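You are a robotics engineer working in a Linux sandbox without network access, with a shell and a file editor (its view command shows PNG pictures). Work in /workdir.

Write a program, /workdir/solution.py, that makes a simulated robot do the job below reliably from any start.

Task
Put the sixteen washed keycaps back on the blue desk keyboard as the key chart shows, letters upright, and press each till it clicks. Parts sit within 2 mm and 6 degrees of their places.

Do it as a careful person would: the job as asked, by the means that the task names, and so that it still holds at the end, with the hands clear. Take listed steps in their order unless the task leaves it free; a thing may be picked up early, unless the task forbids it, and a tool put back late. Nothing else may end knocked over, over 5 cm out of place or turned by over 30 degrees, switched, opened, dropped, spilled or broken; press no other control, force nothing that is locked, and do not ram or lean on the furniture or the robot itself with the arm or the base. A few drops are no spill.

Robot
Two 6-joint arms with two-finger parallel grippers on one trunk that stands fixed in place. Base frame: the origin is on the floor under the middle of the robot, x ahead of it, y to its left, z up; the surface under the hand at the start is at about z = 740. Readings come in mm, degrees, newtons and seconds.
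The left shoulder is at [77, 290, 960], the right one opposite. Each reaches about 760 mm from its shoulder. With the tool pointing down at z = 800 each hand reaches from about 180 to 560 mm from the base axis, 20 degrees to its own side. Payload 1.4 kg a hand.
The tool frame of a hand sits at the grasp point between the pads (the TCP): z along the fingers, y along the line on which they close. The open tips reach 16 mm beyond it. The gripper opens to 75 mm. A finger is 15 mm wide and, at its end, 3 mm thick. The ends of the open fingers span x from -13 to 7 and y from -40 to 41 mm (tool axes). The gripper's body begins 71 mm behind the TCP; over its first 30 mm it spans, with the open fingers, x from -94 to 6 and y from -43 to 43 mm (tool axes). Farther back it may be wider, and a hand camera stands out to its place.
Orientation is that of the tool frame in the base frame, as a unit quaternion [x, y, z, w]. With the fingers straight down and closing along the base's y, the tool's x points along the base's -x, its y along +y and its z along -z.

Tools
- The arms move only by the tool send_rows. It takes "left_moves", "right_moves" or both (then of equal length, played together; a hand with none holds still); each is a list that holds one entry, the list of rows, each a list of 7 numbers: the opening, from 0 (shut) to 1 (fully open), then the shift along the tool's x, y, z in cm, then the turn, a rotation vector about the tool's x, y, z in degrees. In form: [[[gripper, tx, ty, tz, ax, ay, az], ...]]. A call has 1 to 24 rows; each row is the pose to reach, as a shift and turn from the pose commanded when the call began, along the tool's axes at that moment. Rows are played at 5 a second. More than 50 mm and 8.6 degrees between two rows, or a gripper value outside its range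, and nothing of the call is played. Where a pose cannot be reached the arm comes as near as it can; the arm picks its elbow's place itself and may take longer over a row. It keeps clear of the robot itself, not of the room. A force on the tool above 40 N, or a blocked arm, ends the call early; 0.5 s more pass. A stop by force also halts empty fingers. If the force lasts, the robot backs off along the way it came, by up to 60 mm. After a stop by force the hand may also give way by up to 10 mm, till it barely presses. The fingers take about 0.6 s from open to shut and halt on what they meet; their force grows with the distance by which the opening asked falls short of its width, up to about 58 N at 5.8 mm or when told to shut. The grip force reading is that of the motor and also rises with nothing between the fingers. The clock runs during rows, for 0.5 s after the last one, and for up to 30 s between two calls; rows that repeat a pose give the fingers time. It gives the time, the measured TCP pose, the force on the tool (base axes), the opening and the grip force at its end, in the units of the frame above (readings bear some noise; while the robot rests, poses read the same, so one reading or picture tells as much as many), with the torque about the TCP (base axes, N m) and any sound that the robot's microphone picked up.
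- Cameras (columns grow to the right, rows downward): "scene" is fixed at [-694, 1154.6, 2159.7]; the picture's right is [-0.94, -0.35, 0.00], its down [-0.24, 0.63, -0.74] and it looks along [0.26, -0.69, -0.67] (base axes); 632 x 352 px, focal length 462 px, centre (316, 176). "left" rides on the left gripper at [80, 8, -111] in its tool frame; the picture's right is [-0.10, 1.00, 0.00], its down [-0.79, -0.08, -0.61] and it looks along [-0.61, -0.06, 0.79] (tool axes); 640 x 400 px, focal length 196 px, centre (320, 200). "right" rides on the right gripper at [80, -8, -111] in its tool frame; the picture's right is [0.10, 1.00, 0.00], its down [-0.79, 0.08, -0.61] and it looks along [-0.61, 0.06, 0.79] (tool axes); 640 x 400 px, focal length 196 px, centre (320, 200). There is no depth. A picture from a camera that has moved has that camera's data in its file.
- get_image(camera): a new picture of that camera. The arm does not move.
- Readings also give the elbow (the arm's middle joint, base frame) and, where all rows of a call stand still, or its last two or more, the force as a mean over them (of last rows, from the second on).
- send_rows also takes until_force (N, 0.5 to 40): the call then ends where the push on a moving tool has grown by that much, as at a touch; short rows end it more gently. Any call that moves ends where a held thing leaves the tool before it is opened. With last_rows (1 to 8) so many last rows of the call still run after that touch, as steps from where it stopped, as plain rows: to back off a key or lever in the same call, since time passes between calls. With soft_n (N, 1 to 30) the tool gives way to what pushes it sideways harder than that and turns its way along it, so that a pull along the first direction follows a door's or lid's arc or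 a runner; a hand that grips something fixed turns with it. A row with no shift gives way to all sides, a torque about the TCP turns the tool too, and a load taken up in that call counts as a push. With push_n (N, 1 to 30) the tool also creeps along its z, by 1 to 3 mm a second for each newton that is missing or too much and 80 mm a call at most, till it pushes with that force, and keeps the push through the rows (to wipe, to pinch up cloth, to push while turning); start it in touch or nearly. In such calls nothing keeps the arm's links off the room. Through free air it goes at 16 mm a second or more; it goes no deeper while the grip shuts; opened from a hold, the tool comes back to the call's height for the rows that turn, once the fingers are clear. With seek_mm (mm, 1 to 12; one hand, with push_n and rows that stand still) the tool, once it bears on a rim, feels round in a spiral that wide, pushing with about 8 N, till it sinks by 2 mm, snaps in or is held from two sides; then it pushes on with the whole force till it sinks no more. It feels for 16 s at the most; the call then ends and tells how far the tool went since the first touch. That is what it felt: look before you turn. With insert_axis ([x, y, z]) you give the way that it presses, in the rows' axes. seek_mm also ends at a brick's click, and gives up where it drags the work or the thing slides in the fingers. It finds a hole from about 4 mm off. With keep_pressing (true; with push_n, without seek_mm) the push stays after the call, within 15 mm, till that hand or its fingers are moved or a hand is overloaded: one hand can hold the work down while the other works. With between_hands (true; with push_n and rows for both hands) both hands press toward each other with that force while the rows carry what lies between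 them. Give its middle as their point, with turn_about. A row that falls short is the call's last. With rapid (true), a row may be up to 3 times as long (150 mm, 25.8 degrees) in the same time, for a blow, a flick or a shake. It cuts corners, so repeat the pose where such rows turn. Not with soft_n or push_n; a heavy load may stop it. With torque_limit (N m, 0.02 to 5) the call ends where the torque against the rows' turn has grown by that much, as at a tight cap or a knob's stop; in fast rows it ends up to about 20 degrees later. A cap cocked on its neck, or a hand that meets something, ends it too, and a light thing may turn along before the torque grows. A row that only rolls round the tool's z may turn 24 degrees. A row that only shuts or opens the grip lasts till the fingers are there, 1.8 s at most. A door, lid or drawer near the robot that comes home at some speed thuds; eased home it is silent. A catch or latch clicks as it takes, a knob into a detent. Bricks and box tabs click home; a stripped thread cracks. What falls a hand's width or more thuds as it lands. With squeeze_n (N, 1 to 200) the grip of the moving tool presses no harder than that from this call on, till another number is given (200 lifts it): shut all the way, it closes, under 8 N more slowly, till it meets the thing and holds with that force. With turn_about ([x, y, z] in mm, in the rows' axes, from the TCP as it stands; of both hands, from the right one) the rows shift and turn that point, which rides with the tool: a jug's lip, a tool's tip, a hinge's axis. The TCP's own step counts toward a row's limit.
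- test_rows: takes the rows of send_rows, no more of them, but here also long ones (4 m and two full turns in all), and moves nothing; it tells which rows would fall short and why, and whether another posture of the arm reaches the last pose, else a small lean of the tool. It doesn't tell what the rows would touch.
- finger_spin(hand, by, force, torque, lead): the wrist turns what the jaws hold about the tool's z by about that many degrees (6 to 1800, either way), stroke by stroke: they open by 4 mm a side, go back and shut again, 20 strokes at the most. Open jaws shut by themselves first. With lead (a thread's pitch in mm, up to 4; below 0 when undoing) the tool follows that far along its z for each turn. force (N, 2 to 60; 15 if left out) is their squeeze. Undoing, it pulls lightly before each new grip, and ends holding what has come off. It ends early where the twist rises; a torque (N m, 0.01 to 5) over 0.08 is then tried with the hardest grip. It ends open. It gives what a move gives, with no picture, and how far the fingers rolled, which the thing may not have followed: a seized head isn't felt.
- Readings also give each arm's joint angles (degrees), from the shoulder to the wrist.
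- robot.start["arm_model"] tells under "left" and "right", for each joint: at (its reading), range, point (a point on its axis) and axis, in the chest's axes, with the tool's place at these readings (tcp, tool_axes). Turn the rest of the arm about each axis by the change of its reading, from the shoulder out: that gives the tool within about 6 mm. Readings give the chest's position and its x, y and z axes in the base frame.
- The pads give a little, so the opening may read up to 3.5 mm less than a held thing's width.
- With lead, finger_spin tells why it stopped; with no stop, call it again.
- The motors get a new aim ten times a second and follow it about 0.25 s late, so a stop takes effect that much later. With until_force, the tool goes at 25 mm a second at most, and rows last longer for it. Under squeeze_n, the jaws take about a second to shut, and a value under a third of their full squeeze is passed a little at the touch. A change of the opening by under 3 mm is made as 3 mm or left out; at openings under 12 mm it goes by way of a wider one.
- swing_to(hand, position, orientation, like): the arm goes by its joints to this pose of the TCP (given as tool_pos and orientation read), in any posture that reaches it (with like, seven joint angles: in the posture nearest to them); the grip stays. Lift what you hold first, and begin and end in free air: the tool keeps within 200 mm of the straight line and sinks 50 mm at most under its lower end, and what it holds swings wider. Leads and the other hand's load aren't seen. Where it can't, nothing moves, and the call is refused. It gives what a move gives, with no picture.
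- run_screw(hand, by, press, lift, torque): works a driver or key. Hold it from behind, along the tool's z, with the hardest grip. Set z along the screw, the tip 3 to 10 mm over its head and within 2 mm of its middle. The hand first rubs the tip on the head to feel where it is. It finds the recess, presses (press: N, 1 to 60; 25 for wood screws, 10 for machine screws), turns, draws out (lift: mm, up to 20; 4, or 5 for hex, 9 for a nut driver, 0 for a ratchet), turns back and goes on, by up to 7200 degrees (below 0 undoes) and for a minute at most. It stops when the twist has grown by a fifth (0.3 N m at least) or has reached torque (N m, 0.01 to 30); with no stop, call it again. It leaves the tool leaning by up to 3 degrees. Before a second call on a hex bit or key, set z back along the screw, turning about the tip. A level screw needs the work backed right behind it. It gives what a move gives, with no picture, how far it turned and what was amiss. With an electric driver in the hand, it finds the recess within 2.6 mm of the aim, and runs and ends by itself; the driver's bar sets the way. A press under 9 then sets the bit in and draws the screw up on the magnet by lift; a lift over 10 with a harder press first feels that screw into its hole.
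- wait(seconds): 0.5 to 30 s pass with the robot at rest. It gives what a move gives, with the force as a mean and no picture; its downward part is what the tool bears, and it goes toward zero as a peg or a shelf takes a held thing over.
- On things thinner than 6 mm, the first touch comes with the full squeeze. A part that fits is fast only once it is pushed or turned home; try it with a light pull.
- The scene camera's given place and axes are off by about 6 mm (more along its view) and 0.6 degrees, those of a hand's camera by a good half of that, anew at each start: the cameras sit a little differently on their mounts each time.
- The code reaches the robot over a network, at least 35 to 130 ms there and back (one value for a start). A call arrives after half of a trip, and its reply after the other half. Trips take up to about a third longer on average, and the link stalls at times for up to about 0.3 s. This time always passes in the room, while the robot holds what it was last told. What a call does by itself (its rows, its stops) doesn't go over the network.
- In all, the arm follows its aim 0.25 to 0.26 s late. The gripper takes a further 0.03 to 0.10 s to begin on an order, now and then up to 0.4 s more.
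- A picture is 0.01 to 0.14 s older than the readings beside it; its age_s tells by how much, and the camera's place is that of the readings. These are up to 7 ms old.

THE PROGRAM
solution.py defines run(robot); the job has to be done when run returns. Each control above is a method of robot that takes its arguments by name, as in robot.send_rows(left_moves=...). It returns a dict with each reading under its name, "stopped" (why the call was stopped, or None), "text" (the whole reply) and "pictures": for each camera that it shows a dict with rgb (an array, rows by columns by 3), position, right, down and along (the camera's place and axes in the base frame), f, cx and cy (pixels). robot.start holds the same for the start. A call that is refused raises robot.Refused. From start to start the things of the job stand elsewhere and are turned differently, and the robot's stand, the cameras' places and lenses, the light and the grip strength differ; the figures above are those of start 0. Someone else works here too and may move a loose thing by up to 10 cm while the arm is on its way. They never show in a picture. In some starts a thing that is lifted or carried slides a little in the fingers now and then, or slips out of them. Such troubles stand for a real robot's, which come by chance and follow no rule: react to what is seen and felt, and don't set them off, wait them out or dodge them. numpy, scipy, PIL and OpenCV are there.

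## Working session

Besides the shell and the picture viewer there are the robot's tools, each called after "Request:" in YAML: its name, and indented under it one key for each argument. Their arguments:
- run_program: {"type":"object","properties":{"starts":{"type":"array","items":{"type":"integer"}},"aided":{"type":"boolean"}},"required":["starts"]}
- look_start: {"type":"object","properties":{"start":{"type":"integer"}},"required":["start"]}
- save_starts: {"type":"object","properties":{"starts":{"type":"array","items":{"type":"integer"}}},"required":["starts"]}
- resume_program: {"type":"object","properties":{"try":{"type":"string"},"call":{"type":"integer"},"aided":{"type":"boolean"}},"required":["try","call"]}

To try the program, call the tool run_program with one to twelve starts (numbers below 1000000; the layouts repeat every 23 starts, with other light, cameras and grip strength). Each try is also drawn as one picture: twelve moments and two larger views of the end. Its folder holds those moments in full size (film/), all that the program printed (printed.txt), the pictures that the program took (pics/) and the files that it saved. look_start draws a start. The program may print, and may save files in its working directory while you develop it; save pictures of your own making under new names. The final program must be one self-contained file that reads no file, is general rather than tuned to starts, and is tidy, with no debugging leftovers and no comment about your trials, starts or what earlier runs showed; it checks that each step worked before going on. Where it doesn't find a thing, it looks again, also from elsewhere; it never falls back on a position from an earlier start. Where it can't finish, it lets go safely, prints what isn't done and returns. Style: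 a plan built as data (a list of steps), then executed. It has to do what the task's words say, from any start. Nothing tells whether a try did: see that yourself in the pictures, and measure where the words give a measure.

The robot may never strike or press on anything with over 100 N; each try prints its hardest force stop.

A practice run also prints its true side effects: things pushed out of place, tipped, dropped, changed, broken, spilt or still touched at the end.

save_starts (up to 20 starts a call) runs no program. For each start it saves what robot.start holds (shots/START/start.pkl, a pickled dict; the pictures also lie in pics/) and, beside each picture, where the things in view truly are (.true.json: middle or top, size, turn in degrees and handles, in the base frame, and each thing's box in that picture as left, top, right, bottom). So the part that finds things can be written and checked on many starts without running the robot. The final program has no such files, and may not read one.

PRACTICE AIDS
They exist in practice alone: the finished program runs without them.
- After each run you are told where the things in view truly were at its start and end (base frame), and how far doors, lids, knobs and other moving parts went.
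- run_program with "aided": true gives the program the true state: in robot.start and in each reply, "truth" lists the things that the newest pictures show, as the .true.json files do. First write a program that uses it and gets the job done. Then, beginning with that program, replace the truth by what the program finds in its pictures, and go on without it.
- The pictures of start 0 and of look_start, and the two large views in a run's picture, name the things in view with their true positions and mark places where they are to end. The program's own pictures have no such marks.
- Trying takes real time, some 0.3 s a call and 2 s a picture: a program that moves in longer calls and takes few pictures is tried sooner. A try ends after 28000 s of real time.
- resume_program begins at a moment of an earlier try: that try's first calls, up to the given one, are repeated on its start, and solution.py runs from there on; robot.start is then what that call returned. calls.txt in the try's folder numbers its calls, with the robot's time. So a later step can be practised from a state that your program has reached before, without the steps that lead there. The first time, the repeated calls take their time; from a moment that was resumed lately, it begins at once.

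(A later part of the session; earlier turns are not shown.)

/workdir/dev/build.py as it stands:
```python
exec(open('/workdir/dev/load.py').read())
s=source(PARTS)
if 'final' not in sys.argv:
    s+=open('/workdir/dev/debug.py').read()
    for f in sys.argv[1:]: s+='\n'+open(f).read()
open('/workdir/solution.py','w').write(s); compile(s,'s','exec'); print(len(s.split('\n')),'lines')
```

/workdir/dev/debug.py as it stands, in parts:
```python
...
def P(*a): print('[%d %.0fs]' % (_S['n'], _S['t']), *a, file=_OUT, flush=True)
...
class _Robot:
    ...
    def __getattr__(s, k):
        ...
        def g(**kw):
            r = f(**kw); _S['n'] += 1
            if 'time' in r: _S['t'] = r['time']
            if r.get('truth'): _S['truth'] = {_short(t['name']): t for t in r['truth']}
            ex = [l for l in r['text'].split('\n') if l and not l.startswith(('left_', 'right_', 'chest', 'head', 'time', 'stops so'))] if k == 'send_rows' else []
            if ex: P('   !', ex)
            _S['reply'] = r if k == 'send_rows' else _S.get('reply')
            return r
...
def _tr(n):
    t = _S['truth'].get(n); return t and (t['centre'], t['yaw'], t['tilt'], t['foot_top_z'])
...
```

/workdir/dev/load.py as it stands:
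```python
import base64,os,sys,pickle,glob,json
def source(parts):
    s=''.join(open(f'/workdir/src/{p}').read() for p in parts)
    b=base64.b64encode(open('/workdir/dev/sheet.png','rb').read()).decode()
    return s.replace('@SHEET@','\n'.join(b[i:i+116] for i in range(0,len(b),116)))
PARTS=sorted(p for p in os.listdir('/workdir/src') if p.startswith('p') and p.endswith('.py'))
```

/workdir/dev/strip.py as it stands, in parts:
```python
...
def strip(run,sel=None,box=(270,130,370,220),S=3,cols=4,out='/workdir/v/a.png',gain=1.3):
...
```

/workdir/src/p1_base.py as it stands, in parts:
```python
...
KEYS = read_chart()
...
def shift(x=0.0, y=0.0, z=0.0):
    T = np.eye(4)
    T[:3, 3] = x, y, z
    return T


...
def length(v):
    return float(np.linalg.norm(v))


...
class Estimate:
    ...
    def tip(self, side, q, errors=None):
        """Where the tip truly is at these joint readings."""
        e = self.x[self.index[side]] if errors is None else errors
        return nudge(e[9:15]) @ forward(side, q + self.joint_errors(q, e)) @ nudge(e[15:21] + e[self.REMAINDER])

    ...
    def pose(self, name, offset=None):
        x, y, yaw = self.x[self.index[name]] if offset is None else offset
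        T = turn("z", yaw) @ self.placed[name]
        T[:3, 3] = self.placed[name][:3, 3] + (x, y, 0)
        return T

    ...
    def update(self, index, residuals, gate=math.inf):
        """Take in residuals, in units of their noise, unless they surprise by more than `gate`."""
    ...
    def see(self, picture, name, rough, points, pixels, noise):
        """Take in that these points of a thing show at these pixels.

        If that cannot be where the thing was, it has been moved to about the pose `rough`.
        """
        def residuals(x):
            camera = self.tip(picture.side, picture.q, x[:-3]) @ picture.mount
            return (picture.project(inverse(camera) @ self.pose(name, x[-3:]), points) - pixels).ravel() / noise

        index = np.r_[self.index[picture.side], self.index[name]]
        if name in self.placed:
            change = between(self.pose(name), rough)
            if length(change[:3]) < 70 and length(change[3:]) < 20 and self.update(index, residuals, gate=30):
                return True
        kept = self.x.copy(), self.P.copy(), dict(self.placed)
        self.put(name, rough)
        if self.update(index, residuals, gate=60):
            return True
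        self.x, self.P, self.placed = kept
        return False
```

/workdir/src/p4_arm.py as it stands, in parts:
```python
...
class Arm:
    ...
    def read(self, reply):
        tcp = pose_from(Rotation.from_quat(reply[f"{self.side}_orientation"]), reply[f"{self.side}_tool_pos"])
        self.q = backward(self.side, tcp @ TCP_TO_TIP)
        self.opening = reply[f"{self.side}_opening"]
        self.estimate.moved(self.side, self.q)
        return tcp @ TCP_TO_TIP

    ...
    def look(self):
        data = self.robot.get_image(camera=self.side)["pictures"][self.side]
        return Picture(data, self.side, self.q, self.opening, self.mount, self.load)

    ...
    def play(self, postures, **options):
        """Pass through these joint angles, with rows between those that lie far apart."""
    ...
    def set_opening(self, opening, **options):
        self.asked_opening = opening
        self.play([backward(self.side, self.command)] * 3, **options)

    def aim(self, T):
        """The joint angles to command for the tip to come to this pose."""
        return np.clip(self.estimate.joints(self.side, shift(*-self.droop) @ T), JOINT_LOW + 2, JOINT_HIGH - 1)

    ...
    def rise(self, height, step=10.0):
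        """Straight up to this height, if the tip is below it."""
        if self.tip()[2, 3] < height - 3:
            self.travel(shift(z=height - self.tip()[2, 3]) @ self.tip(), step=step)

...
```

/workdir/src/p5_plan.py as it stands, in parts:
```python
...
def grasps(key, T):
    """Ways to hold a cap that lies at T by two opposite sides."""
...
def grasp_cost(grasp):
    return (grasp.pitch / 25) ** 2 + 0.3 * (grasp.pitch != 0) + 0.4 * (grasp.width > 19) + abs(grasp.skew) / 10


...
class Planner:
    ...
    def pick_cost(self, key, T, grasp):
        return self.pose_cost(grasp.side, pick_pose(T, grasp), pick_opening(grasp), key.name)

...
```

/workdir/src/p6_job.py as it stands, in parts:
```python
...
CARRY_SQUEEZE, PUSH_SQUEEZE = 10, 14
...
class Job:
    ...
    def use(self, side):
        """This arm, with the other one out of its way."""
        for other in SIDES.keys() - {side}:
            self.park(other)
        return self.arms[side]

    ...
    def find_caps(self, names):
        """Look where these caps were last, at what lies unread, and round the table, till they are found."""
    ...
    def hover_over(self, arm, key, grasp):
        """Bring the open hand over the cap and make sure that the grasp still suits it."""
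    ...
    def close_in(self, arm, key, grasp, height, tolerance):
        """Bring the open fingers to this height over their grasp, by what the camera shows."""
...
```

```bash
cd /workdir && cat > dev/sum.py <<'EOF'
import sys,re,collections
for d in sys.argv[1:]:
    L=open(f'/workdir/runs/{d}/out.txt').read().split('\n'); print('=====',d, L[-2][-80:])
    line=''; views=0
    for l in L:
        m=re.match(r'\[(\d+) (\d+)s\] *(.*)',l)
        if not m:
            if l: print(l[:200])
            continue
        n,t=m[1],m[3]
        if t.startswith('view'): views+=1; continue
        if t.startswith(('== seat','pick','X','OK')) and views: line+=' v%d'%views; views=0
        if t.startswith('== seat'):
            if ' ' in line.strip() or line.endswith('OK'): print(line)
            line='%s@%s:'%(t.split()[2],n)
        elif t.startswith('pick'): w=t.split(); line+=' '+w[2][0]+w[3][1:]+(w[4] if w[4]!='s0' else '')+('' if w[-1]=='0' else 't'+w[-1])
        elif t.startswith('set down'): line+='>put'
        elif t.startswith('insert'): line+='>ins'
        elif t.startswith('OK'): line+=' OK'
        elif t.startswith('X'):
            w=t.split(); s=' '.join(w[3:])
            for a,b in (('slipped','SLIP'),('has been moved','mv'),('it is not where','gone'),('does not click','NOCLICK'),('come to rest','NOREST'),('legend','LEGEND'),('slid in','SLID'),('keyboard is not','KBD'),('no good grip','GRIP'),('got away','AWAY'),('not to be seen','UNSEEN'),('no longer free','TAKEN'),('no longer room','ROOM'),('no longer reach','REACH'),('would not go','GIVEUP'),('force','FORCE')):
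                if a in s: s=b
            line+='(%s@%s)'%(s[:40],n) if s not in('mv','gone') else '(%s)'%s
    print(line)
EOF
python3 dev/sum.py 019_start3 019_start9 019_start12 019_start21
```

```text
===== 019_start3 [4245 8765s] done real 5171 missing ['Back', 'Enter', 'R', 'Y']
Space@73: l0>ins OK
Tab@106: l0>ins OK
Back@137: r27(GRIP@180)
Enter@181: r0>ins(KBD@195)>put v2 r0>ins(KBD@224)>put v1 r0>ins(KBD@249)>put v2 r0>ins(KBD@277)>put v1 r0>ins(KBD@303)>put v2 r0>ins(KBD@330)>put v2 r0>ins(KBD@356)>put v1 r0>ins(KBD@379)>put v2 r0(gone) v2 r0>ins(KBD@428)>put v2 r0>ins(KBD@456)>put v2 r0>ins(KBD@482)>put v1(GIVEUP@493)
W@493: r0>put l0>ins OK
R@550: l0(stopped in row 1 (left hand): the held t@564) l0(SLIP@576) v1 l0(stopped in row 3 (left hand): the held t@597) r0(SLIP@618) v1 r0(GRIP@649) r0>put l0>ins(SLIP@688) v98(UNSEEN@1023)
Y@1023: l0>ins(SLIP@1046) v95(UNSEEN@1383)
P@1383: r0>ins OK
D@1421: l0(stopped in row 1 (left hand): the held t@1432) r12(GRIP@1498) l0(stopped in row 3 (left hand): the held t@1509) l0(SLIP@1537) v1 l0t1(mv) l0(SLIP@1554) v1 l0t1(mv) l0(SLIP@1572) v1 l0t1(mv) l0>put l0>ins OK
G@1627: r0(AWAY@1676) v1 r0(GRIP@1743) r0>put l0>ins OK
K@1824: r27(GRIP@1888)
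C@1889: l-20>put l0>ins OK
B@1931: l12>put l0>ins OK
Back@1989: r27(GRIP@2053) r27>put r0(GRIP@2157) r0(GRIP@2222) r0(GRIP@2287) r0(GRIP@2352) r0(GRIP@2417) r0(AWAY@2482) v1 r0(AWAY@2517) v1 r0(GRIP@2585) r0(GRIP@2650) r0(GRIP@2714)(GIVEUP@2715)
Enter@2715: r0(GRIP@2778) r0(FORCE@2797) r0>ins(SLID@2813)>put(SLIP@2814) v114(UNSEEN@3185)
R@3185: v112(UNSEEN@3569)
Y@3569: v111(UNSEEN@3959)
K@3959: r27>ins OK
M@3989: l38>put l0>ins OK
3@4086: r-27>put l0>ins OK
7@4148: l33>put(TAKEN@4179)>put r0>ins(LEGEND@4203)>put r12>ins OK
===== 019_start9 [2696 5578s] done real 3395 missing ['Tab', 'G', '7']
Space@76: r20>ins OK
Back@105: r0>ins(KBD@118)>put v2 r0>ins(KBD@149)>put v2 r0>ins(LEGEND@180)>put r0>ins(KBD@202)>put v2 r0>ins OK
Enter@242: l0>put r0>ins(KBD@277)>put v2 r0>ins(KBD@304)>put v2 r0>ins(KBD@331)>put v2 r0>ins(KBD@357)>put v2 r0>ins(KBD@383)>put v2 r0(mv) r0>ins(LEGEND@413)>put r0>ins OK
W@447: r0(SLIP@457) v1 r0t1(GRIP@484) r0t1(mv) r0(SLIP@498) v1 r0t1(mv) r0(SLIP@515) v1 r0t1(GRIP@542) r0t1>put l0t1(SLIP@575) v1 l0t2(mv) l0>ins OK
Y@611: l20>ins OK
P@646: r0(SLIP@658) v1 r0t1(mv) r0(SLIP@675) v1 r0(SLIP@689) v1 r0t1(mv) r0>ins OK
D@720: l0(FORCE@735) v1 r0t1(mv) r0>put l0>ins(LEGEND@780)>put l0>ins OK
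G@815: r12>ins(the arm could not go there@844)>put(SLIP@846) v99(UNSEEN@1186)
K@1186: r0>ins(LEGEND@1202)>put(TAKEN@1205)>put(SLIP@1209) v1 r0(ROOM@1216) l12>ins(the arm could not go there@1243)>put r0>ins OK
C@1284: l-12>ins OK
B@1314: r12>ins OK
M@1342: r0>ins OK
3@1367: l20>ins OK
Tab@1399: r27>put l0>ins(KBD@1432)>put(TAKEN@1435)>put v2 l0>ins(KBD@1468)>put v2 l0>ins(KBD@1499)>put v2 l0>ins(KBD@1531)>put v2 l0>ins(KBD@1561)>put v2 l0>ins(KBD@1592)>put v2 l0>ins(KBD@1623)>put v2 l0>ins(KBD@1653)>put v2 l0>ins(KBD@1685)>put v2 l0>ins(KBD@1716)>put v2 l0>ins(KBD@1749)>put v1(GIVEUP@1763)
R@1763: l27>put(TAKEN@1782)>put l20>put l0>ins OK
G@1852: v120(UNSEEN@2257)
7@2257: r0>put(SLIP@2268) v128(UNSEEN@2695)
===== 019_start12 [4469 8886s] done real 5400 missing ['Tab', 'B', '7']
Tab@71: r20>ins(SLIP@103) v102(UNSEEN@454)
Back@454: r0>ins(KBD@487)>put v1 r0>ins OK
Enter@527: r12>ins(KBD@543)>put v1 r0>ins(KBD@566)>put v1 r0>ins(KBD@591)>put v1 r0(mv) r-12>ins(LEGEND@620)>put r0>ins(KBD@645)>put v1 r0>ins(KBD@675)>put v1 r0>ins(KBD@699)>put v1 r0>ins(KBD@735)>put v1 r0>ins(KBD@758)>put v1 r0>ins(KBD@786)>put v1 r0>ins(KBD@809)>put v1(GIVEUP@821)
W@821: r12>ins(the arm could not go there@848)>put l0>ins OK
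R@883: l12>ins(FORCE@903)>put l12>ins(the arm could not go there@936)>put r0(SLIP@960) v1 r0t1(mv) r0(SLIP@980) v1 r0t1(SLIP@994) v1 r0t1>ins OK
Y@1026: r0(SLIP@1038) v1 r0t1(FORCE@1055) l20>ins(NOREST@1109)>put r0>ins OK
P@1156: r-12>ins OK
D@1183: l0>ins(NOREST@1252)>put r0>ins OK
G@1300: r0>put r0>ins OK
K@1347: r0>ins OK
C@1377: r0>ins OK
B@1400: r0>ins(SLIP@1412) v145(UNSEEN@1907)
3@1907: r12>ins OK
7@1948: l0(SLIP@1961) v1 l0t1(GRIP@1993) l-12t1(mv) r0(SLIP@2013) v1 l-12t1(GRIP@2044) r12t1(mv) r0(GRIP@2105)
Space@2106: r27(GRIP@2169) r27(GRIP@2233) r27(GRIP@2297) r27(GRIP@2361) r27(GRIP@2425) r27(GRIP@2489) r27(gone) v1 r27(FORCE@2504) r33>put r0>ins OK
Tab@2559: v148(UNSEEN@3074)
Enter@3074: r0>ins(KBD@3087)>put v1 r0>ins(LEGEND@3113)>put r0>ins(LEGEND@3139)>put r0>ins(LEGEND@3164)>put r0>ins(LEGEND@3189)>put r0>put(TAKEN@3212)>put r0(SLIP@3232) v1 r0(GRIP@3264) r0(mv) r0>ins(LEGEND@3281)>put r12>ins OK
B@3324: v150(UNSEEN@3834)
M@3834: l33>put r0>ins OK
7@3906: r0>ins(LEGEND@3927)>put r0>ins(SLIP@3972) v152(UNSEEN@4468)
===== 019_start21 [2330 4259s] done real 2721 missing ['Back', '3']
Space@105: r0>ins OK
Back@127: r0>ins(LEGEND@140)>put r0>ins(SLIP@165) v104(UNSEEN@514)
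Enter@514: r0>ins OK
W@537: r12>ins(LEGEND@551)>put l0(SLIP@581) v1 l0t1>ins OK
R@613: r0>ins OK
P@643: r0>ins(LEGEND@657)>put(SLIP@661) v1 r0t1>ins(LEGEND@679)>put r0>ins OK
D@716: r-12>ins OK
G@748: r0>ins OK
K@770: r27>ins OK
C@800: l27>ins OK
B@825: r0>ins OK
M@852: l0>ins OK
3@883: r0(GRIP@938) r0>ins(SLIP@953) v121(UNSEEN@1357)
7@1357: l12>ins OK
Tab@1384: r0>ins OK
Back@1411: v127(UNSEEN@1831)
Y@1831: r38>put r0>ins OK
3@1875: v137(UNSEEN@2329)
```

```bash
cd /workdir && sh() { awk -v a=$2 -v b=$3 '{n=substr($1,2)+0; if(n>=a&&n<=b) print}' runs/$1/out.txt | grep -v "see keyboard" | cut -c1-${4:-170}; }; sh 019_start3 550 660; echo; sh 019_start9 646 700
```

```text
[550 1142s]    ! ["left joints allow a turn about the tool's z of: [60.0, -180.0]"]
[550 1142s]   OK W
[550 1142s] == seat R 3.5
[550 1142s]   move 2.5 left p0 s0 w18 ([300.0, -30.0, 740.0], 0)
[550 1142s]   pick R left p0 s0 w18 [294.  22. 740.] 89 tilt 0
[551 1144s]    ! ["left joints allow a turn about the tool's z of: [80.0, -160.0]"]
[552 1147s]    ! ["left joints allow a turn about the tool's z of: [80.0, -160.0]"]
[553 1147s]     see R 4 True tip change [-0.02 -0.08  0.05] 0.07 deg
[554 1151s]    ! ["left joints allow a turn about the tool's z of: [80.0, -160.0]"]
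[554 1151s]     settle True [ 0.55 -0.65 -0.96] droop [-1.09  1.9  -1.33]
[555 1151s]     see R 4 True tip change [-0.04  0.06  0.04] 0.05 deg
[556 1154s]    ! ["left joints allow a turn about the tool's z of: [80.0, -160.0]"]
[557 1158s]    ! ["left joints allow a turn about the tool's z of: [80.0, -160.0]"]
[558 1161s]    ! ["left joints allow a turn about the tool's z of: [80.0, -160.0]"]
[558 1161s]     settle False [-0.13  1.09 -2.12] droop [-1.01  2.52 -3.63]
[559 1161s]     see R 4 True tip change [-0.02 -0.03  0.01] 0.06 deg
[560 1165s]    ! ["left joints allow a turn about the tool's z of: [80.0, -160.0]"]
[561 1168s]    ! ["left joints allow a turn about the tool's z of: [80.0, -160.0]"]
[562 1172s]    ! ["left joints allow a turn about the tool's z of: [80.0, -160.0]"]
[562 1172s]     settle True [ 0.36 -0.01  0.89] droop [-1.25  2.18 -2.96]
[563 1172s]     see R 4 True tip change [ 0.01 -0.03 -0.02] 0.08 deg
[564 1174s]    ! ["left joints allow a turn about the tool's z of: [80.0, -160.0]", 'stopped in row 1 (left hand): the held thing left the tool; the commanded pose is now
[564 1174s]   X grip Trouble stopped in row 1 (left hand): the held thing left the tool; the commanded pose is now the measured one
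[565 1176s]    ! ["left joints allow a turn about the tool's z of: [80.0, -160.0]"]
[565 1176s]   move 2.5 left p0 s0 w18 ([300.0, -30.0, 740.0], 0)
[565 1176s]   pick R left p0 s0 w18 [294.  22. 740.] 88 tilt 0
[566 1179s]    ! ["left joints allow a turn about the tool's z of: [160.0, -70.0]"]
[567 1183s]    ! ["left joints allow a turn about the tool's z of: [160.0, -70.0]"]
[568 1183s]     see R 4 True tip change [-0.15  0.02  0.09] 0.04 deg
[569 1187s]    ! ["left joints allow a turn about the tool's z of: [160.0, -70.0]"]
[569 1187s]     settle True [ 0.47 -1.21  2.03] droop [-1.09  1.76 -2.25]
[570 1187s]     see R 4 True tip change [ 0.08 -0.1   0.06] 0.01 deg
[571 1191s]    ! ["left joints allow a turn about the tool's z of: [160.0, -70.0]"]
[572 1194s]    ! ["left joints allow a turn about the tool's z of: [160.0, -70.0]"]
[572 1194s]     settle True [ 0.45 -0.12  0.19] droop [-0.31  1.13 -1.74]
[573 1194s]     see R 4 True tip change [-0.48 -0.14  0.11] 0.02 deg
[574 1197s]    ! ["left joints allow a turn about the tool's z of: [160.0, -70.0]"]
[575 1198s]    ! ["left joints allow a turn about the tool's z of: [160.0, -70.0]"]
[575 1198s]     feel h 7.04 est 6.68
[575 1198s]     grip 14.8 [-0.01  0.56 -1.54 -0.24  0.11 -0.  ]
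[576 1199s]    ! ["left joints allow a turn about the tool's z of: [160.0, -70.0]", 'stopped in row 3 (left hand): the force on the tool passed its limit at 40 N (the rea
[576 1199s]   X pick Moved it slipped from the fingers
[577 1200s]    ! ["left joints allow a turn about the tool's z of: [160.0, -70.0]"]
[578 1202s]    ! ["left joints allow a turn about the tool's z of: [120.0, -120.0]"]
[579 1204s]    ! ["left joints allow a turn about the tool's z of: [120.0, -120.0]"]
[580 1204s]     see R 4 True tip change [-3.13 -0.85 -0.02] 1.27 deg
[580 1204s]  view left [313.  -2. 840.] -50 True lying 13 unread 12 ([302.0, 17.0, 745.0], 88.0, 0, [740.0, 751.0])
[580 1204s]   move 2.5 left p0 s0 w18 ([300.0, -30.0, 740.0], 0)
[580 1204s]   pick R left p0 s0 w18 [294.  22. 746.] 89 tilt 0
[581 1206s]    ! ["left joints allow a turn about the tool's z of: [170.0, -70.0]"]
[582 1210s]    ! ["left joints allow a turn about the tool's z of: [170.0, -70.0]"]
[583 1210s]     see R 4 True tip change [ 0.59 -0.97  0.5 ] 0.47 deg
[584 1214s]    ! ["left joints allow a turn about the tool's z of: [170.0, -70.0]"]
[584 1214s]     settle True [-1.12  0.27 -1.22] droop [-0.7   1.23 -2.16]
[585 1214s]     see R 4 True tip change [-0.22 -1.05  0.58] 0.34 deg
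[586 1218s]    ! ["left joints allow a turn about the tool's z of: [170.0, -70.0]"]
[587 1221s]    ! ["left joints allow a turn about the tool's z of: [170.0, -70.0]"]
[588 1225s]    ! ["left joints allow a turn about the tool's z of: [170.0, -70.0]"]
[588 1225s]     settle False [ 0.4  -0.23  1.05] droop [-0.88  1.48 -1.8 ]
[589 1225s]     see R 4 True tip change [ 0.33 -0.25  0.22] 0.48 deg
[590 1227s]    ! ["left joints allow a turn about the tool's z of: [170.0, -70.0]"]
[591 1229s]    ! ["left joints allow a turn about the tool's z of: [170.0, -70.0]"]
[591 1229s]     grip 0.0 None
[592 1230s]    ! ["left joints allow a turn about the tool's z of: [170.0, -70.0]"]
[593 1230s]     see R 4 True tip change [ 0.29 -0.14  0.15] 0.11 deg
[594 1234s]    ! ["left joints allow a turn about the tool's z of: [160.0, -70.0]"]
[595 1237s]    ! ["left joints allow a turn about the tool's z of: [160.0, -70.0]"]
[595 1237s]     settle True [ 0.56 -0.17  0.71] droop [-1.35  2.33 -3.54]
[596 1237s]     see R 4 True tip change [-0.2   0.26 -0.06] 0.06 deg
[597 1240s]    ! ["left joints allow a turn about the tool's z of: [160.0, -70.0]", 'stopped in row 3 (left hand): the held thing left the tool; the commanded pose is now
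[597 1240s]   X grip Trouble stopped in row 3 (left hand): the held thing left the tool; the commanded pose is now the measured one
[598 1241s]    ! ["left joints allow a turn about the tool's z of: [160.0, -70.0]"]
[598 1241s]   move 2.5 right p0 s0 w18 ([300.0, -30.0, 740.0], 0)
[599 1246s]    ! ["left joints allow a turn about the tool's z of: [90.0, -160.0]"]
[599 1246s]   pick R right p0 s0 w18 [293.  21. 746.] 88 tilt 0
[600 1251s]    ! ["right joints allow a turn about the tool's z of: [150.0, -90.0]"]
[601 1255s]    ! ["right joints allow a turn about the tool's z of: [150.0, -90.0]"]
[602 1255s]     see R 4 True tip change [0.97 1.84 5.71] 0.84 deg
[603 1258s]    ! ["right joints allow a turn about the tool's z of: [150.0, -80.0]"]
[604 1262s]    ! ["right joints allow a turn about the tool's z of: [150.0, -80.0]"]
[605 1265s]    ! ["right joints allow a turn about the tool's z of: [150.0, -80.0]"]
[605 1265s]     settle True [-0.71 -0.55  0.13] droop [ 2.15 -4.68 -4.12]
[606 1265s]     see R 4 True tip change [ 0.03 -0.06 -0.01] 0.40 deg
[607 1269s]    ! ["right joints allow a turn about the tool's z of: [150.0, -80.0]"]
[607 1269s]     settle True [-0.27 -0.95  0.63] droop [ 2.05 -5.02 -3.9 ]
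[608 1269s]     see R 4 True tip change [0.   0.03 0.01] 0.28 deg
[609 1271s]    ! ["right joints allow a turn about the tool's z of: [150.0, -80.0]"]
[610 1273s]    ! ["right joints allow a turn about the tool's z of: [150.0, -80.0]"]
[610 1273s]     grip 13.0 None
[611 1274s]    ! ["right joints allow a turn about the tool's z of: [150.0, -80.0]"]
[612 1274s]     see R 4 True tip change [-0.25 -0.99 -0.23] 0.20 deg
[613 1277s]    ! ["right joints allow a turn about the tool's z of: [150.0, -80.0]"]
[614 1281s]    ! ["right joints allow a turn about the tool's z of: [150.0, -80.0]"]
[614 1281s]     settle True [-0.27  0.17 -0.45] droop [ 2.37 -4.18 -3.5 ]
[615 1281s]     see R 4 True tip change [ 0.06 -0.29 -0.12] 0.03 deg
[616 1283s]    ! ["right joints allow a turn about the tool's z of: [150.0, -80.0]"]
[617 1284s]    ! ["right joints allow a turn about the tool's z of: [150.0, -80.0]"]
[617 1284s]     feel h 7.04 est 6.80
[617 1284s]     grip 14.8 [-0.07  0.02 -1.54  0.18 -0.43  0.  ]
[618 1285s]    ! ["right joints allow a turn about the tool's z of: [150.0, -80.0]", 'stopped in row 3 (right hand): the force on the tool passed its limit at 40 N (the r
[618 1285s]   X pick Moved it slipped from the fingers
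[619 1287s]    ! ["right joints allow a turn about the tool's z of: [150.0, -90.0]"]
[620 1288s]    ! ["right joints allow a turn about the tool's z of: [160.0, -80.0]"]
[621 1289s]    ! ["right joints allow a turn about the tool's z of: [160.0, -80.0]"]
[622 1289s]     see R 4 True tip change [ 2.08 -0.73  0.  ] 0.22 deg
[622 1289s]  view right [291.  49. 840.] 99 True lying 13 unread 14 ([301.0, 16.0, 745.0], 88.0, 0, [740.0, 751.0])
[622 1289s]   move 2.5 right p0 s0 w18 ([300.0, -30.0, 740.0], 0)
[622 1289s]   pick R right p0 s0 w18 [295.  19. 746.] 88 tilt 0
[623 1292s]    ! ["right joints allow a turn about the tool's z of: [150.0, -90.0]"]
[624 1295s]    ! ["right joints allow a turn about the tool's z of: [150.0, -90.0]"]
[625 1295s]     see R 4 True tip change [ 0.68 -0.22  0.1 ] 0.31 deg
[626 1299s]    ! ["right joints allow a turn about the tool's z of: [150.0, -80.0]"]
[627 1302s]    ! ["right joints allow a turn about the tool's z of: [150.0, -80.0]"]
[628 1306s]    ! ["right joints allow a turn about the tool's z of: [150.0, -80.0]"]
[628 1306s]     settle True [-1.23  0.61  1.88] droop [-0.12 -1.9  -2.29]
[629 1306s]     see R 4 True tip change [ 0.55 -0.01  0.32] 0.50 deg
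[630 1309s]    ! ["right joints allow a turn about the tool's z of: [150.0, -80.0]"]
[630 1309s]     settle True [-0.26  0.19  0.66] droop [-0.22 -1.83 -2.05]
[631 1309s]     see R 4 True tip change [0.29 0.09 0.25] 0.32 deg
[632 1312s]    ! ["right joints allow a turn about the tool's z of: [150.0, -80.0]"]
[633 1313s]    ! ["right joints allow a turn about the tool's z of: [150.0, -80.0]"]
[633 1313s]     grip 0.0 None
[634 1314s]    ! ["right joints allow a turn about the tool's z of: [150.0, -80.0]"]
[635 1314s]     see R 4 True tip change [ 0.1  -0.12  0.07] 0.33 deg
[636 1318s]    ! ["right joints allow a turn about the tool's z of: [150.0, -80.0]"]
[636 1318s]     settle True [-0.73 -0.85  0.15] droop [-0.47 -2.13 -2.  ]
[637 1318s]     see R 4 True tip change [0.15 0.08 0.17] 0.17 deg
[638 1321s]    ! ["right joints allow a turn about the tool's z of: [150.0, -80.0]"]
[639 1322s]    ! ["right joints allow a turn about the tool's z of: [150.0, -80.0]"]
[639 1322s]     grip 0.0 None
[640 1323s]    ! ["right joints allow a turn about the tool's z of: [150.0, -80.0]"]
[641 1323s]     see R 4 True tip change [ 0.13 -0.44  0.05] 0.26 deg
[642 1327s]    ! ["right joints allow a turn about the tool's z of: [150.0, -80.0]"]
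[643 1330s]    ! ["right joints allow a turn about the tool's z of: [150.0, -80.0]"]
[644 1334s]    ! ["right joints allow a turn about the tool's z of: [150.0, -80.0]"]
[644 1334s]     settle True [-0.41  0.28 -0.32] droop [-0.89 -1.8  -2.37]
[645 1334s]     see R 4 True tip change [ 0.14 -0.15  0.02] 0.19 deg
[646 1337s]    ! ["right joints allow a turn about the tool's z of: [150.0, -80.0]"]
[647 1338s]    ! ["right joints allow a turn about the tool's z of: [150.0, -80.0]"]
[647 1338s]     grip 0.7 None
[648 1339s]    ! ["right joints allow a turn about the tool's z of: [150.0, -80.0]"]
[649 1339s]     see R 4 True tip change [ 0.07 -1.23 -0.1 ] 0.02 deg
[649 1339s]   X pick Trouble no good grip on it
[650 1341s]    ! ["right joints allow a turn about the tool's z of: [150.0, -80.0]"]
[650 1341s]   move 2.5 right p0 s0 w18 ([300.0, -30.0, 740.0], 0)
[650 1341s]   pick R right p0 s0 w18 [294.  18. 746.] 88 tilt 0
[651 1346s]    ! ["right joints allow a turn about the tool's z of: [70.0, -170.0]"]
[652 1347s]    ! ["right joints allow a turn about the tool's z of: [60.0, -170.0]"]
[653 1351s]    ! ["right joints allow a turn about the tool's z of: [60.0, -170.0]"]
[654 1351s]     see R 4 True tip change [-2.25 -1.33  5.5 ] 0.58 deg
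[655 1355s]    ! ["right joints allow a turn about the tool's z of: [60.0, -170.0]"]
[655 1355s]     settle True [-0.06 -0.95 -0.19] droop [-0.91 -2.13 -2.44]
[656 1355s]     see R 4 True tip change [-0.21 -0.41  0.12] 0.07 deg
[657 1359s]    ! ["right joints allow a turn about the tool's z of: [60.0, -170.0]"]
[657 1359s]     settle True [ 0.12 -0.8   0.19] droop [-0.87 -2.41 -2.37]
[658 1359s]     see R 4 True tip change [-0.22  0.42 -0.31] 0.11 deg
[659 1361s]    ! ["right joints allow a turn about the tool's z of: [60.0, -170.0]"]
[660 1362s]    ! ["right joints allow a turn about the tool's z of: [60.0, -170.0]"]
[660 1362s]     feel h 6.38 est 6.12
[660 1362s]     grip 15.1 [ 0.05 -0.31 -0.88 -0.25 -0.47  0.  ]

[646 1352s]    ! ["left joints allow a turn about the tool's z of: [160.0, -80.0]"]
[646 1352s]   OK Y
[646 1352s] == seat P 3.5
[646 1352s]   move 0.0 right p0 s0 w18 stem
[647 1358s]    ! ["left joints allow a turn about the tool's z of: [90.0, -150.0]"]
[647 1358s]   pick P right p0 s0 w18 [291. -39. 740.] 162 tilt 0
[648 1361s]    ! ["right joints allow a turn about the tool's z of: [50.0, -190.0]"]
[649 1365s]    ! ["right joints allow a turn about the tool's z of: [50.0, -190.0]"]
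[650 1365s]     see P 4 True tip change [-0.01  0.04 -0.1 ] 0.08 deg
[651 1369s]    ! ["right joints allow a turn about the tool's z of: [50.0, -190.0]"]
[651 1369s]     settle True [ 0.87 -0.15  0.25] droop [-1.65  0.06 -0.79]
[652 1369s]     see P 4 True tip change [-0.26  0.16  0.14] 0.02 deg
[653 1373s]    ! ["right joints allow a turn about the tool's z of: [50.0, -190.0]"]
[654 1376s]    ! ["right joints allow a turn about the tool's z of: [50.0, -190.0]"]
[654 1376s]     settle True [ 0.82 -0.13 -0.07] droop [-1.77 -0.07 -1.33]
[655 1376s]     see P 4 True tip change [ 0.04 -0.2  -0.01] 0.02 deg
[656 1378s]    ! ["right joints allow a turn about the tool's z of: [50.0, -190.0]"]
[657 1379s]    ! ["right joints allow a turn about the tool's z of: [50.0, -190.0]"]
[657 1379s]     feel h 5.06 est 5.71
[657 1379s]     grip 15.7 [ 0.76  0.    0.44  0.06  0.2  -0.  ]
[658 1381s]    ! ["right joints allow a turn about the tool's z of: [50.0, -190.0]", 'stopped in row 5 (right hand): the held thing left the tool; the commanded pose is n
[658 1381s]   X pick Moved it slipped from the fingers
[659 1382s]    ! ["right joints allow a turn about the tool's z of: [50.0, -190.0]"]
[660 1385s]    ! ["right joints allow a turn about the tool's z of: [120.0, -120.0]"]
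[661 1386s]    ! ["right joints allow a turn about the tool's z of: [120.0, -120.0]"]
[662 1386s]     see P 4 True tip change [-1.44 -3.5   0.07] 0.43 deg
[662 1386s]  view right [309. -19. 840.] 48 True lying 11 unread 10 ([308.0, -41.0, 745.0], 162.0, 0, [740.0, 751.0])
[662 1386s]   move 0.0 right p0 s0 w18 stem
[662 1386s]   pick P right p0 s0 w18 [289. -43. 758.] 163 tilt 1
[663 1390s]    ! ["right joints allow a turn about the tool's z of: [50.0, -190.0]"]
[664 1394s]    ! ["right joints allow a turn about the tool's z of: [50.0, -190.0]"]
[665 1394s]     see P 4 True tip change [ 0.49  3.06 17.91] 0.85 deg
[665 1394s]   X hover_over Moved it has been moved
[665 1394s]   move 0.0 right p0 s0 w18 stem
[665 1394s]   pick P right p0 s0 w18 [290. -40. 740.] 163 tilt 0
[666 1396s]    ! ["right joints allow a turn about the tool's z of: [50.0, -190.0]"]
[667 1399s]    ! ["right joints allow a turn about the tool's z of: [50.0, -190.0]"]
[668 1399s]     see P 4 True tip change [-0.03  0.16  0.04] 0.10 deg
[669 1404s]    ! ["right joints allow a turn about the tool's z of: [50.0, -190.0]"]
[669 1404s]     settle True [ 1.29 -1.2   0.94] droop [-1.32 -0.49 -1.  ]
[670 1404s]     see P 4 True tip change [ 0.12 -0.02 -0.06] 0.22 deg
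[671 1407s]    ! ["right joints allow a turn about the tool's z of: [50.0, -190.0]"]
[671 1407s]     settle True [-0.18 -0.66  0.31] droop [-1.38 -0.73 -0.89]
[672 1407s]     see P 4 True tip change [-0.15 -0.14  0.11] 0.17 deg
[673 1409s]    ! ["right joints allow a turn about the tool's z of: [50.0, -190.0]"]
[674 1411s]    ! ["right joints allow a turn about the tool's z of: [50.0, -190.0]"]
[674 1411s]     feel h 5.94 est 6.21
[674 1411s]     grip 15.3 [ 0.12 -0.02 -0.44 -0.23  0.48  0.  ]
[675 1412s]    ! ["right joints allow a turn about the tool's z of: [50.0, -190.0]", 'stopped in row 4 (right hand): the held thing left the tool; the commanded pose is n
[675 1412s]   X pick Moved it slipped from the fingers
[676 1414s]    ! ["right joints allow a turn about the tool's z of: [50.0, -190.0]"]
[677 1417s]    ! ["right joints allow a turn about the tool's z of: [120.0, -120.0]"]
[678 1418s]    ! ["right joints allow a turn about the tool's z of: [120.0, -120.0]"]
[679 1418s]     see P 4 True tip change [ 0.93  0.38 -0.  ] 0.11 deg
[679 1418s]  view right [307. -19. 840.] 49 True lying 11 unread 10 ([308.0, -40.0, 745.0], 163.0, 0, [740.0, 751.0])
[679 1418s]   move 0.0 right p0 s0 w18 stem
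[679 1418s]   pick P right p0 s0 w18 [290. -40. 751.] 164 tilt 0
[680 1422s]    ! ["right joints allow a turn about the tool's z of: [50.0, -190.0]"]
[681 1425s]    ! ["right joints allow a turn about the tool's z of: [50.0, -190.0]"]
[682 1425s]     see P 4 True tip change [ 0.51  2.2  11.22] 0.58 deg
[683 1429s]    ! ["right joints allow a turn about the tool's z of: [50.0, -190.0]"]
[683 1429s]     settle True [ 0.43 -0.54  0.59] droop [-1.23 -0.91 -0.68]
[684 1429s]     see P 4 True tip change [-0.49  0.23  0.23] 0.18 deg
[685 1433s]    ! ["right joints allow a turn about the tool's z of: [50.0, -190.0]"]
[685 1433s]     settle True [ 0.89 -0.69  0.15] droop [-0.92 -1.15 -0.63]
[686 1433s]     see P 4 True tip change [ 0.08  0.31 -0.05] 0.05 deg
[687 1435s]    ! ["right joints allow a turn about the tool's z of: [50.0, -190.0]"]
[688 1436s]    ! ["right joints allow a turn about the tool's z of: [50.0, -190.0]"]
[688 1436s]     feel h 5.50 est 5.89
[688 1436s]     grip 15.5 [ 0.97 -0.03 -0.   -0.3   0.02  0.  ]
[689 1438s]    ! ["right joints allow a turn about the tool's z of: [50.0, -190.0]", 'stopped in row 5 (right hand): the held thing left the tool; the commanded pose is n
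[689 1438s]   X pick Moved it slipped from the fingers
[690 1439s]    ! ["right joints allow a turn about the tool's z of: [50.0, -190.0]"]
[691 1442s]    ! ["right joints allow a turn about the tool's z of: [120.0, -120.0]"]
[692 1443s]    ! ["right joints allow a turn about the tool's z of: [120.0, -120.0]"]
[693 1443s]     see P 4 True tip change [-0.66 -4.32  0.06] 0.48 deg
[693 1443s]  view right [309. -18. 840.] 49 True lying 11 unread 10 ([308.0, -41.0, 745.0], 163.0, 0, [740.0, 751.0])
[693 1443s]   move 0.0 right p0 s0 w18 stem
[693 1443s]   pick P right p0 s0 w18 [289. -42. 759.] 164 tilt 1
[694 1447s]    ! ["right joints allow a turn about the tool's z of: [50.0, -190.0]"]
[695 1450s]    ! ["right joints allow a turn about the tool's z of: [50.0, -190.0]"]
[696 1450s]     see P 4 True tip change [ 1.01  3.3  18.81] 1.23 deg
[696 1450s]   X hover_over Moved it has been moved
[696 1450s]   move 0.0 right p0 s0 w18 stem
[696 1450s]   pick P right p0 s0 w18 [291. -39. 740.] 165 tilt 0
[697 1452s]    ! ["right joints allow a turn about the tool's z of: [50.0, -180.0]"]
[698 1456s]    ! ["right joints allow a turn about the tool's z of: [50.0, -180.0]"]
[699 1456s]     see P 4 True tip change [ 0.11  0.06 -0.06] 0.78 deg
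[700 1460s]    ! ["right joints allow a turn about the tool's z of: [50.0, -190.0]"]
[700 1460s]     settle True [ 0.51  0.08 -0.06] droop [-0.74 -1.13 -0.65]
```

```bash
cd /workdir && sed -i "s/startswith(('left_', 'right_',/startswith(('left joints', 'right joints', 'left_', 'right_',/" dev/debug.py && for d in runs/019*; do sed -i -E "s/\"(left|right) joints allow a turn about the tool's z of: \[[^]]*\]\",? ?//; /! \[\]$/d" $d/out.txt; done; grep -h "!" runs/019*/out.txt | cut -d'!' -f2- | sed -E 's/[0-9]+(\.[0-9]+)?/N/g; s/left|right/S/g' | cut -c1-420 | sort | uniq -c | sort -rn | head -20; grep -h "passed its limit" runs/019*/out.txt | grep '!' | cut -c1-330
```

```text
     56  ['heard: snap']
     35  ['stopped in row N (S hand): the held thing S the tool; the commanded pose is now the measured one']
     33  ["S hand out of reach, approached as far as the arm can: row N (row N: the arm would meet the robot's body; short by N mm and N degrees)", ]
      7  ['stopped in row N (S hand): the force on the tool passed its limit at N N (the readings are from after the stop); the commanded pose is now the measured one']
[903 1835s]    ! ['stopped in row 2 (left hand): the force on the tool passed its limit at 40 N (the readings are from after the stop); the commanded pose is now the measured one']
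[1055 2160s]    ! ['stopped in row 2 (right hand): the force on the tool passed its limit at 40 N (the readings are from after the stop); the commanded pose is now the measured one']
[2504 5150s]    ! ['stopped in row 5 (right hand): the force on the tool passed its limit at 40 N (the readings are from after the stop); the commanded pose is now the measured one']
[576 1199s]    ! ['stopped in row 3 (left hand): the force on the tool passed its limit at 40 N (the readings are from after the stop); the commanded pose is now the measured one']
[618 1285s]    ! ['stopped in row 3 (right hand): the force on the tool passed its limit at 40 N (the readings are from after the stop); the commanded pose is now the measured one']
[2797 5999s]    ! ['stopped in row 4 (right hand): the force on the tool passed its limit at 40 N (the readings are from after the stop); the commanded pose is now the measured one']
[735 1536s]    ! ['stopped in row 2 (left hand): the force on the tool passed its limit at 40 N (the readings are from after the stop); the commanded pose is now the measured one']
```

```bash
cd /workdir && cat > dev/sh.sh <<'EOF'
#!/bin/bash
awk -v a=$2 -v b=$3 '{n=substr($1,2)+0; if(n>=a&&n<=b) print}' /workdir/runs/$1/out.txt | grep -v "${5:-see }" | sed -E 's/ +/ /g; s/ [0-9]+s\]/]/; s/droop.*//' | cut -c1-${4:-150}
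EOF
chmod +x dev/sh.sh; dev/sh.sh 019_start12 896 904;  dev/sh.sh 019_start12 1050 1056; dev/sh.sh 019_start12 2500 2505; dev/sh.sh 019_start3 2790 2798; dev/sh.sh 019_start9 728 736; ls runs/019_start3/pics | wc -l;  ls runs/019_start3/pics | sed -n 400,404p; sed -n 570,578p runs/019_start3/calls.txt
```

```text
[896] load [ 1.09 -0. ] 14.8
[899] settle True [-0.1 -0.18 0.04] 
[900] load [-0.04 -0.02] 14.8
[902] settle True [ 0.05 -0.44 0.95] 
[903] ! ['stopped in row 2 (left hand): the force on the tool passed its limit at 40 N (the readings are from after the stop); the commanded pose is n
[903] X insert Trouble stopped in row 2 (left hand): the force on the tool passed its limit at 40 N (the readings are from after the stop); the comman
[904] set down [420. 150. 740.] -100
[1050] settle True [-1.5 0.83 2.09] 
[1053] settle True [-0.17 0.11 -0.48] 
[1055] ! ['stopped in row 2 (right hand): the force on the tool passed its limit at 40 N (the readings are from after the stop); the commanded pose is
[1055] X grip Trouble stopped in row 2 (right hand): the force on the tool passed its limit at 40 N (the readings are from after the stop); the comman
[1056] move 2.0 left p20 s0 w18 stem
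[2504] ! ['stopped in row 5 (right hand): the force on the tool passed its limit at 40 N (the readings are from after the stop); the commanded pose is
[2504] X pick Trouble stopped in row 5 (right hand): the force on the tool passed its limit at 40 N (the readings are from after the stop); the comman
[2505] move 18.1 right p33 s0 w18 ([270.0, -0.0, 740.0], 0)
[2505] pick Space right p33 s0 w18 [552. 2. 740.] 35 tilt 0
[2791] settle False [-1.33 -6.99 -5.11] 
[2795] settle False [-2.39 -6.79 -5.88] 
[2797] ! ['stopped in row 4 (right hand): the force on the tool passed its limit at 40 N (the readings are from after the stop); the commanded pose is
[2797] X pick Trouble stopped in row 4 (right hand): the force on the tool passed its limit at 40 N (the readings are from after the stop); the comman
[2798] move 0.9 right p0 s0 w41 stem
[2798] pick Enter right p0 s0 w41 [ 391. -209. 740.] -74 tilt 0
[729] settle True [ 0.5 0.71 -1.58] 
[731] settle True [ 0.23 -0.71 0.04] 
[734] feel h 6.38 est 6.64
[734] grip 15.1 [ 0.63 -0.05 -0.89 -0.45 0.86 0. ]
[735] ! ['stopped in row 2 (left hand): the force on the tool passed its limit at 40 N (the readings are from after the stop); the commanded pose is n
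[735] X pick Trouble stopped in row 2 (left hand): the force on the tool passed its limit at 40 N (the readings are from after the stop); the commande
[736] ! ['stopped in row 3 (left hand): the held thing left the tool; the commanded pose is now the measured one']
2254
1593_left.png
1598_left.json
1598_left.png
159_left.json
159_left.png
570 1187.3 s get_image
571 1190.8 s send_rows
572 1194.2 s send_rows
573 1194.3 s get_image
574 1196.6 s send_rows
575 1197.8 s send_rows
576 1198.8 s send_rows
577 1200.2 s send_rows
578 1202.4 s send_rows
```

```bash
cd /workdir && python3 - <<'EOF'
p='src/p1_base.py'; s=open(p).read()
s=s.replace('''            if length(change[:3]) < 70 and length(change[3:]) < 20 and self.update(index, residuals, gate=30):
''','''            level_as_before = abs(rough[2, 3] - self.pose(name)[2, 3]) + length(rough[2, :3] - self.pose(name)[2, :3]) * 50 < 0.1
            if level_as_before and length(change[:3]) < 70 and length(change[3:]) < 20 and self.update(index, residuals, gate=30):
''') if False else s
open(p,'w').write(s)
EOF
cat > dev/x4.py <<'EOF'
def trials(job):
    sc, pl = job.scene, job.planner; global CARRY_SQUEEZE
    for name in NAMES:
        key = KEYS[name]; _S['step'] = name
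        job.find_caps([name])
        c, g = min(((pl.pick_cost(key, sc.pose(name), g) + grasp_cost(g), g) for g in grasps(key, sc.pose(name))), key=first)
        arm = job.use(g.side); R = lambda: (arm.opening, _S['reply'][g.side + '_grip_force'], _S['reply'][g.side + '_contact_force'], round(arm.tip()[2, 3], 1))
        try:
            job.hover_over(arm, key, g); job.close_in(arm, key, g, 13, (2.0, 2.5)); job.close_in(arm, key, g, 0, (1.2, 1.0))
            P('T', name, 'open', R()); T = arm.tip()
            for i in range(2):
                try: arm.set_opening(0, squeeze_n=10)
                except Trouble: pass
                arm.look(); P('T closed', R(), _tr(name))
            for dz in (3, 6, 9, 14, 30, 14, 6, 2, 0):
                try: arm.play([arm.aim(shift(z=dz) @ T)] * 2)
                except Trouble: pass
                if dz in (6, 14): arm.look()
                P('T lift', dz, R(), _tr(name) if dz in (6, 14) else '')
                if arm.opening < 5: break
            arm.set_opening(27); arm.rise(800)
        except Trouble as e: P('T fail', e); arm.rise(800)
NAMES = 'P P P W W D D'.split()
_plan = make_plan
def make_plan(): return _plan()[:5] + [(trials,)]
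EOF
python3 dev/build.py dev/x4.py
```

```text
1615 lines
```

Request:
run_program:
  starts: [9]
  aided: true

```text
start 9: the program ran to its end; ended at 371 s after 246 calls; force stops 1, the hardest at 40 N; side effects: none; picture: runs/020_start9/film.png
truly, at the start (base frame, mm): blue desk keyboard middle [428.0, -19.0, 753.0], turned -90.0 degrees; three keycap middle [320.0, -181.0, 745.0], turned -167.0 degrees; seven keycap middle [338.0, -84.0, 745.0], turned 75.0 degrees; back keycap middle [497.0, -370.0, 745.0], turned 158.0 degrees; tab keycap middle [606.0, -275.0, 745.0], turned 15.0 degrees; letter w keycap middle [400.0, -349.0, 745.0], turned 13.0 degrees; letter r keycap middle [575.0, 35.0, 745.0], turned 157.0 degrees; letter y keycap middle [606.0, 172.0, 745.0], turned -141.0 degrees; letter p keycap middle [308.0, -40.0, 745.0], turned 161.0 degrees; letter d keycap middle [270.0, -41.0, 745.0], turned 80.0 degrees; letter g keycap middle [277.0, -234.0, 745.0], turned 14.0 degrees; letter k keycap middle [436.0, -226.0, 745.0], turned -161.0 degrees; enter keycap middle [490.0, 194.0, 745.0], turned -159.0 degrees; letter c keycap middle [566.0, 205.0, 745.0], turned 106.0 degrees; letter b keycap middle [555.0, -197.0, 745.0], turned -149.0 degrees; letter m keycap middle [301.0, -119.0, 745.0], turned -166.0 degrees
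truly, at the end (base frame, mm): blue desk keyboard middle [428.0, -19.0, 753.0], turned -90.0 degrees; three keycap middle [320.0, -181.0, 745.0], turned -167.0 degrees; seven keycap middle [338.0, -84.0, 745.0], turned 75.0 degrees; back keycap middle [497.0, -370.0, 745.0], turned 158.0 degrees; tab keycap middle [606.0, -275.0, 745.0], turned 15.0 degrees; letter w keycap middle [400.0, -349.0, 745.0], turned 13.0 degrees; letter r keycap middle [575.0, 35.0, 745.0], turned 157.0 degrees; letter y keycap middle [606.0, 172.0, 745.0], turned -141.0 degrees; letter p keycap middle [315.0, -50.0, 745.0], turned 158.0 degrees; letter d keycap middle [273.0, -47.0, 745.0], turned 79.0 degrees; letter g keycap middle [277.0, -234.0, 745.0], turned 14.0 degrees; letter k keycap middle [436.0, -226.0, 745.0], turned -161.0 degrees; enter keycap middle [490.0, 194.0, 745.0], turned -159.0 degrees; letter c keycap middle [566.0, 205.0, 745.0], turned 106.0 degrees; letter b keycap middle [555.0, -197.0, 745.0], turned -149.0 degrees; letter m keycap middle [301.0, -119.0, 745.0], turned -166.0 degrees
not done: ['Space', 'Tab', 'Back', 'Enter', 'W', 'R', 'Y', 'P', 'D', 'G', 'K', 'C', 'B', 'M', '3', '7']
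```

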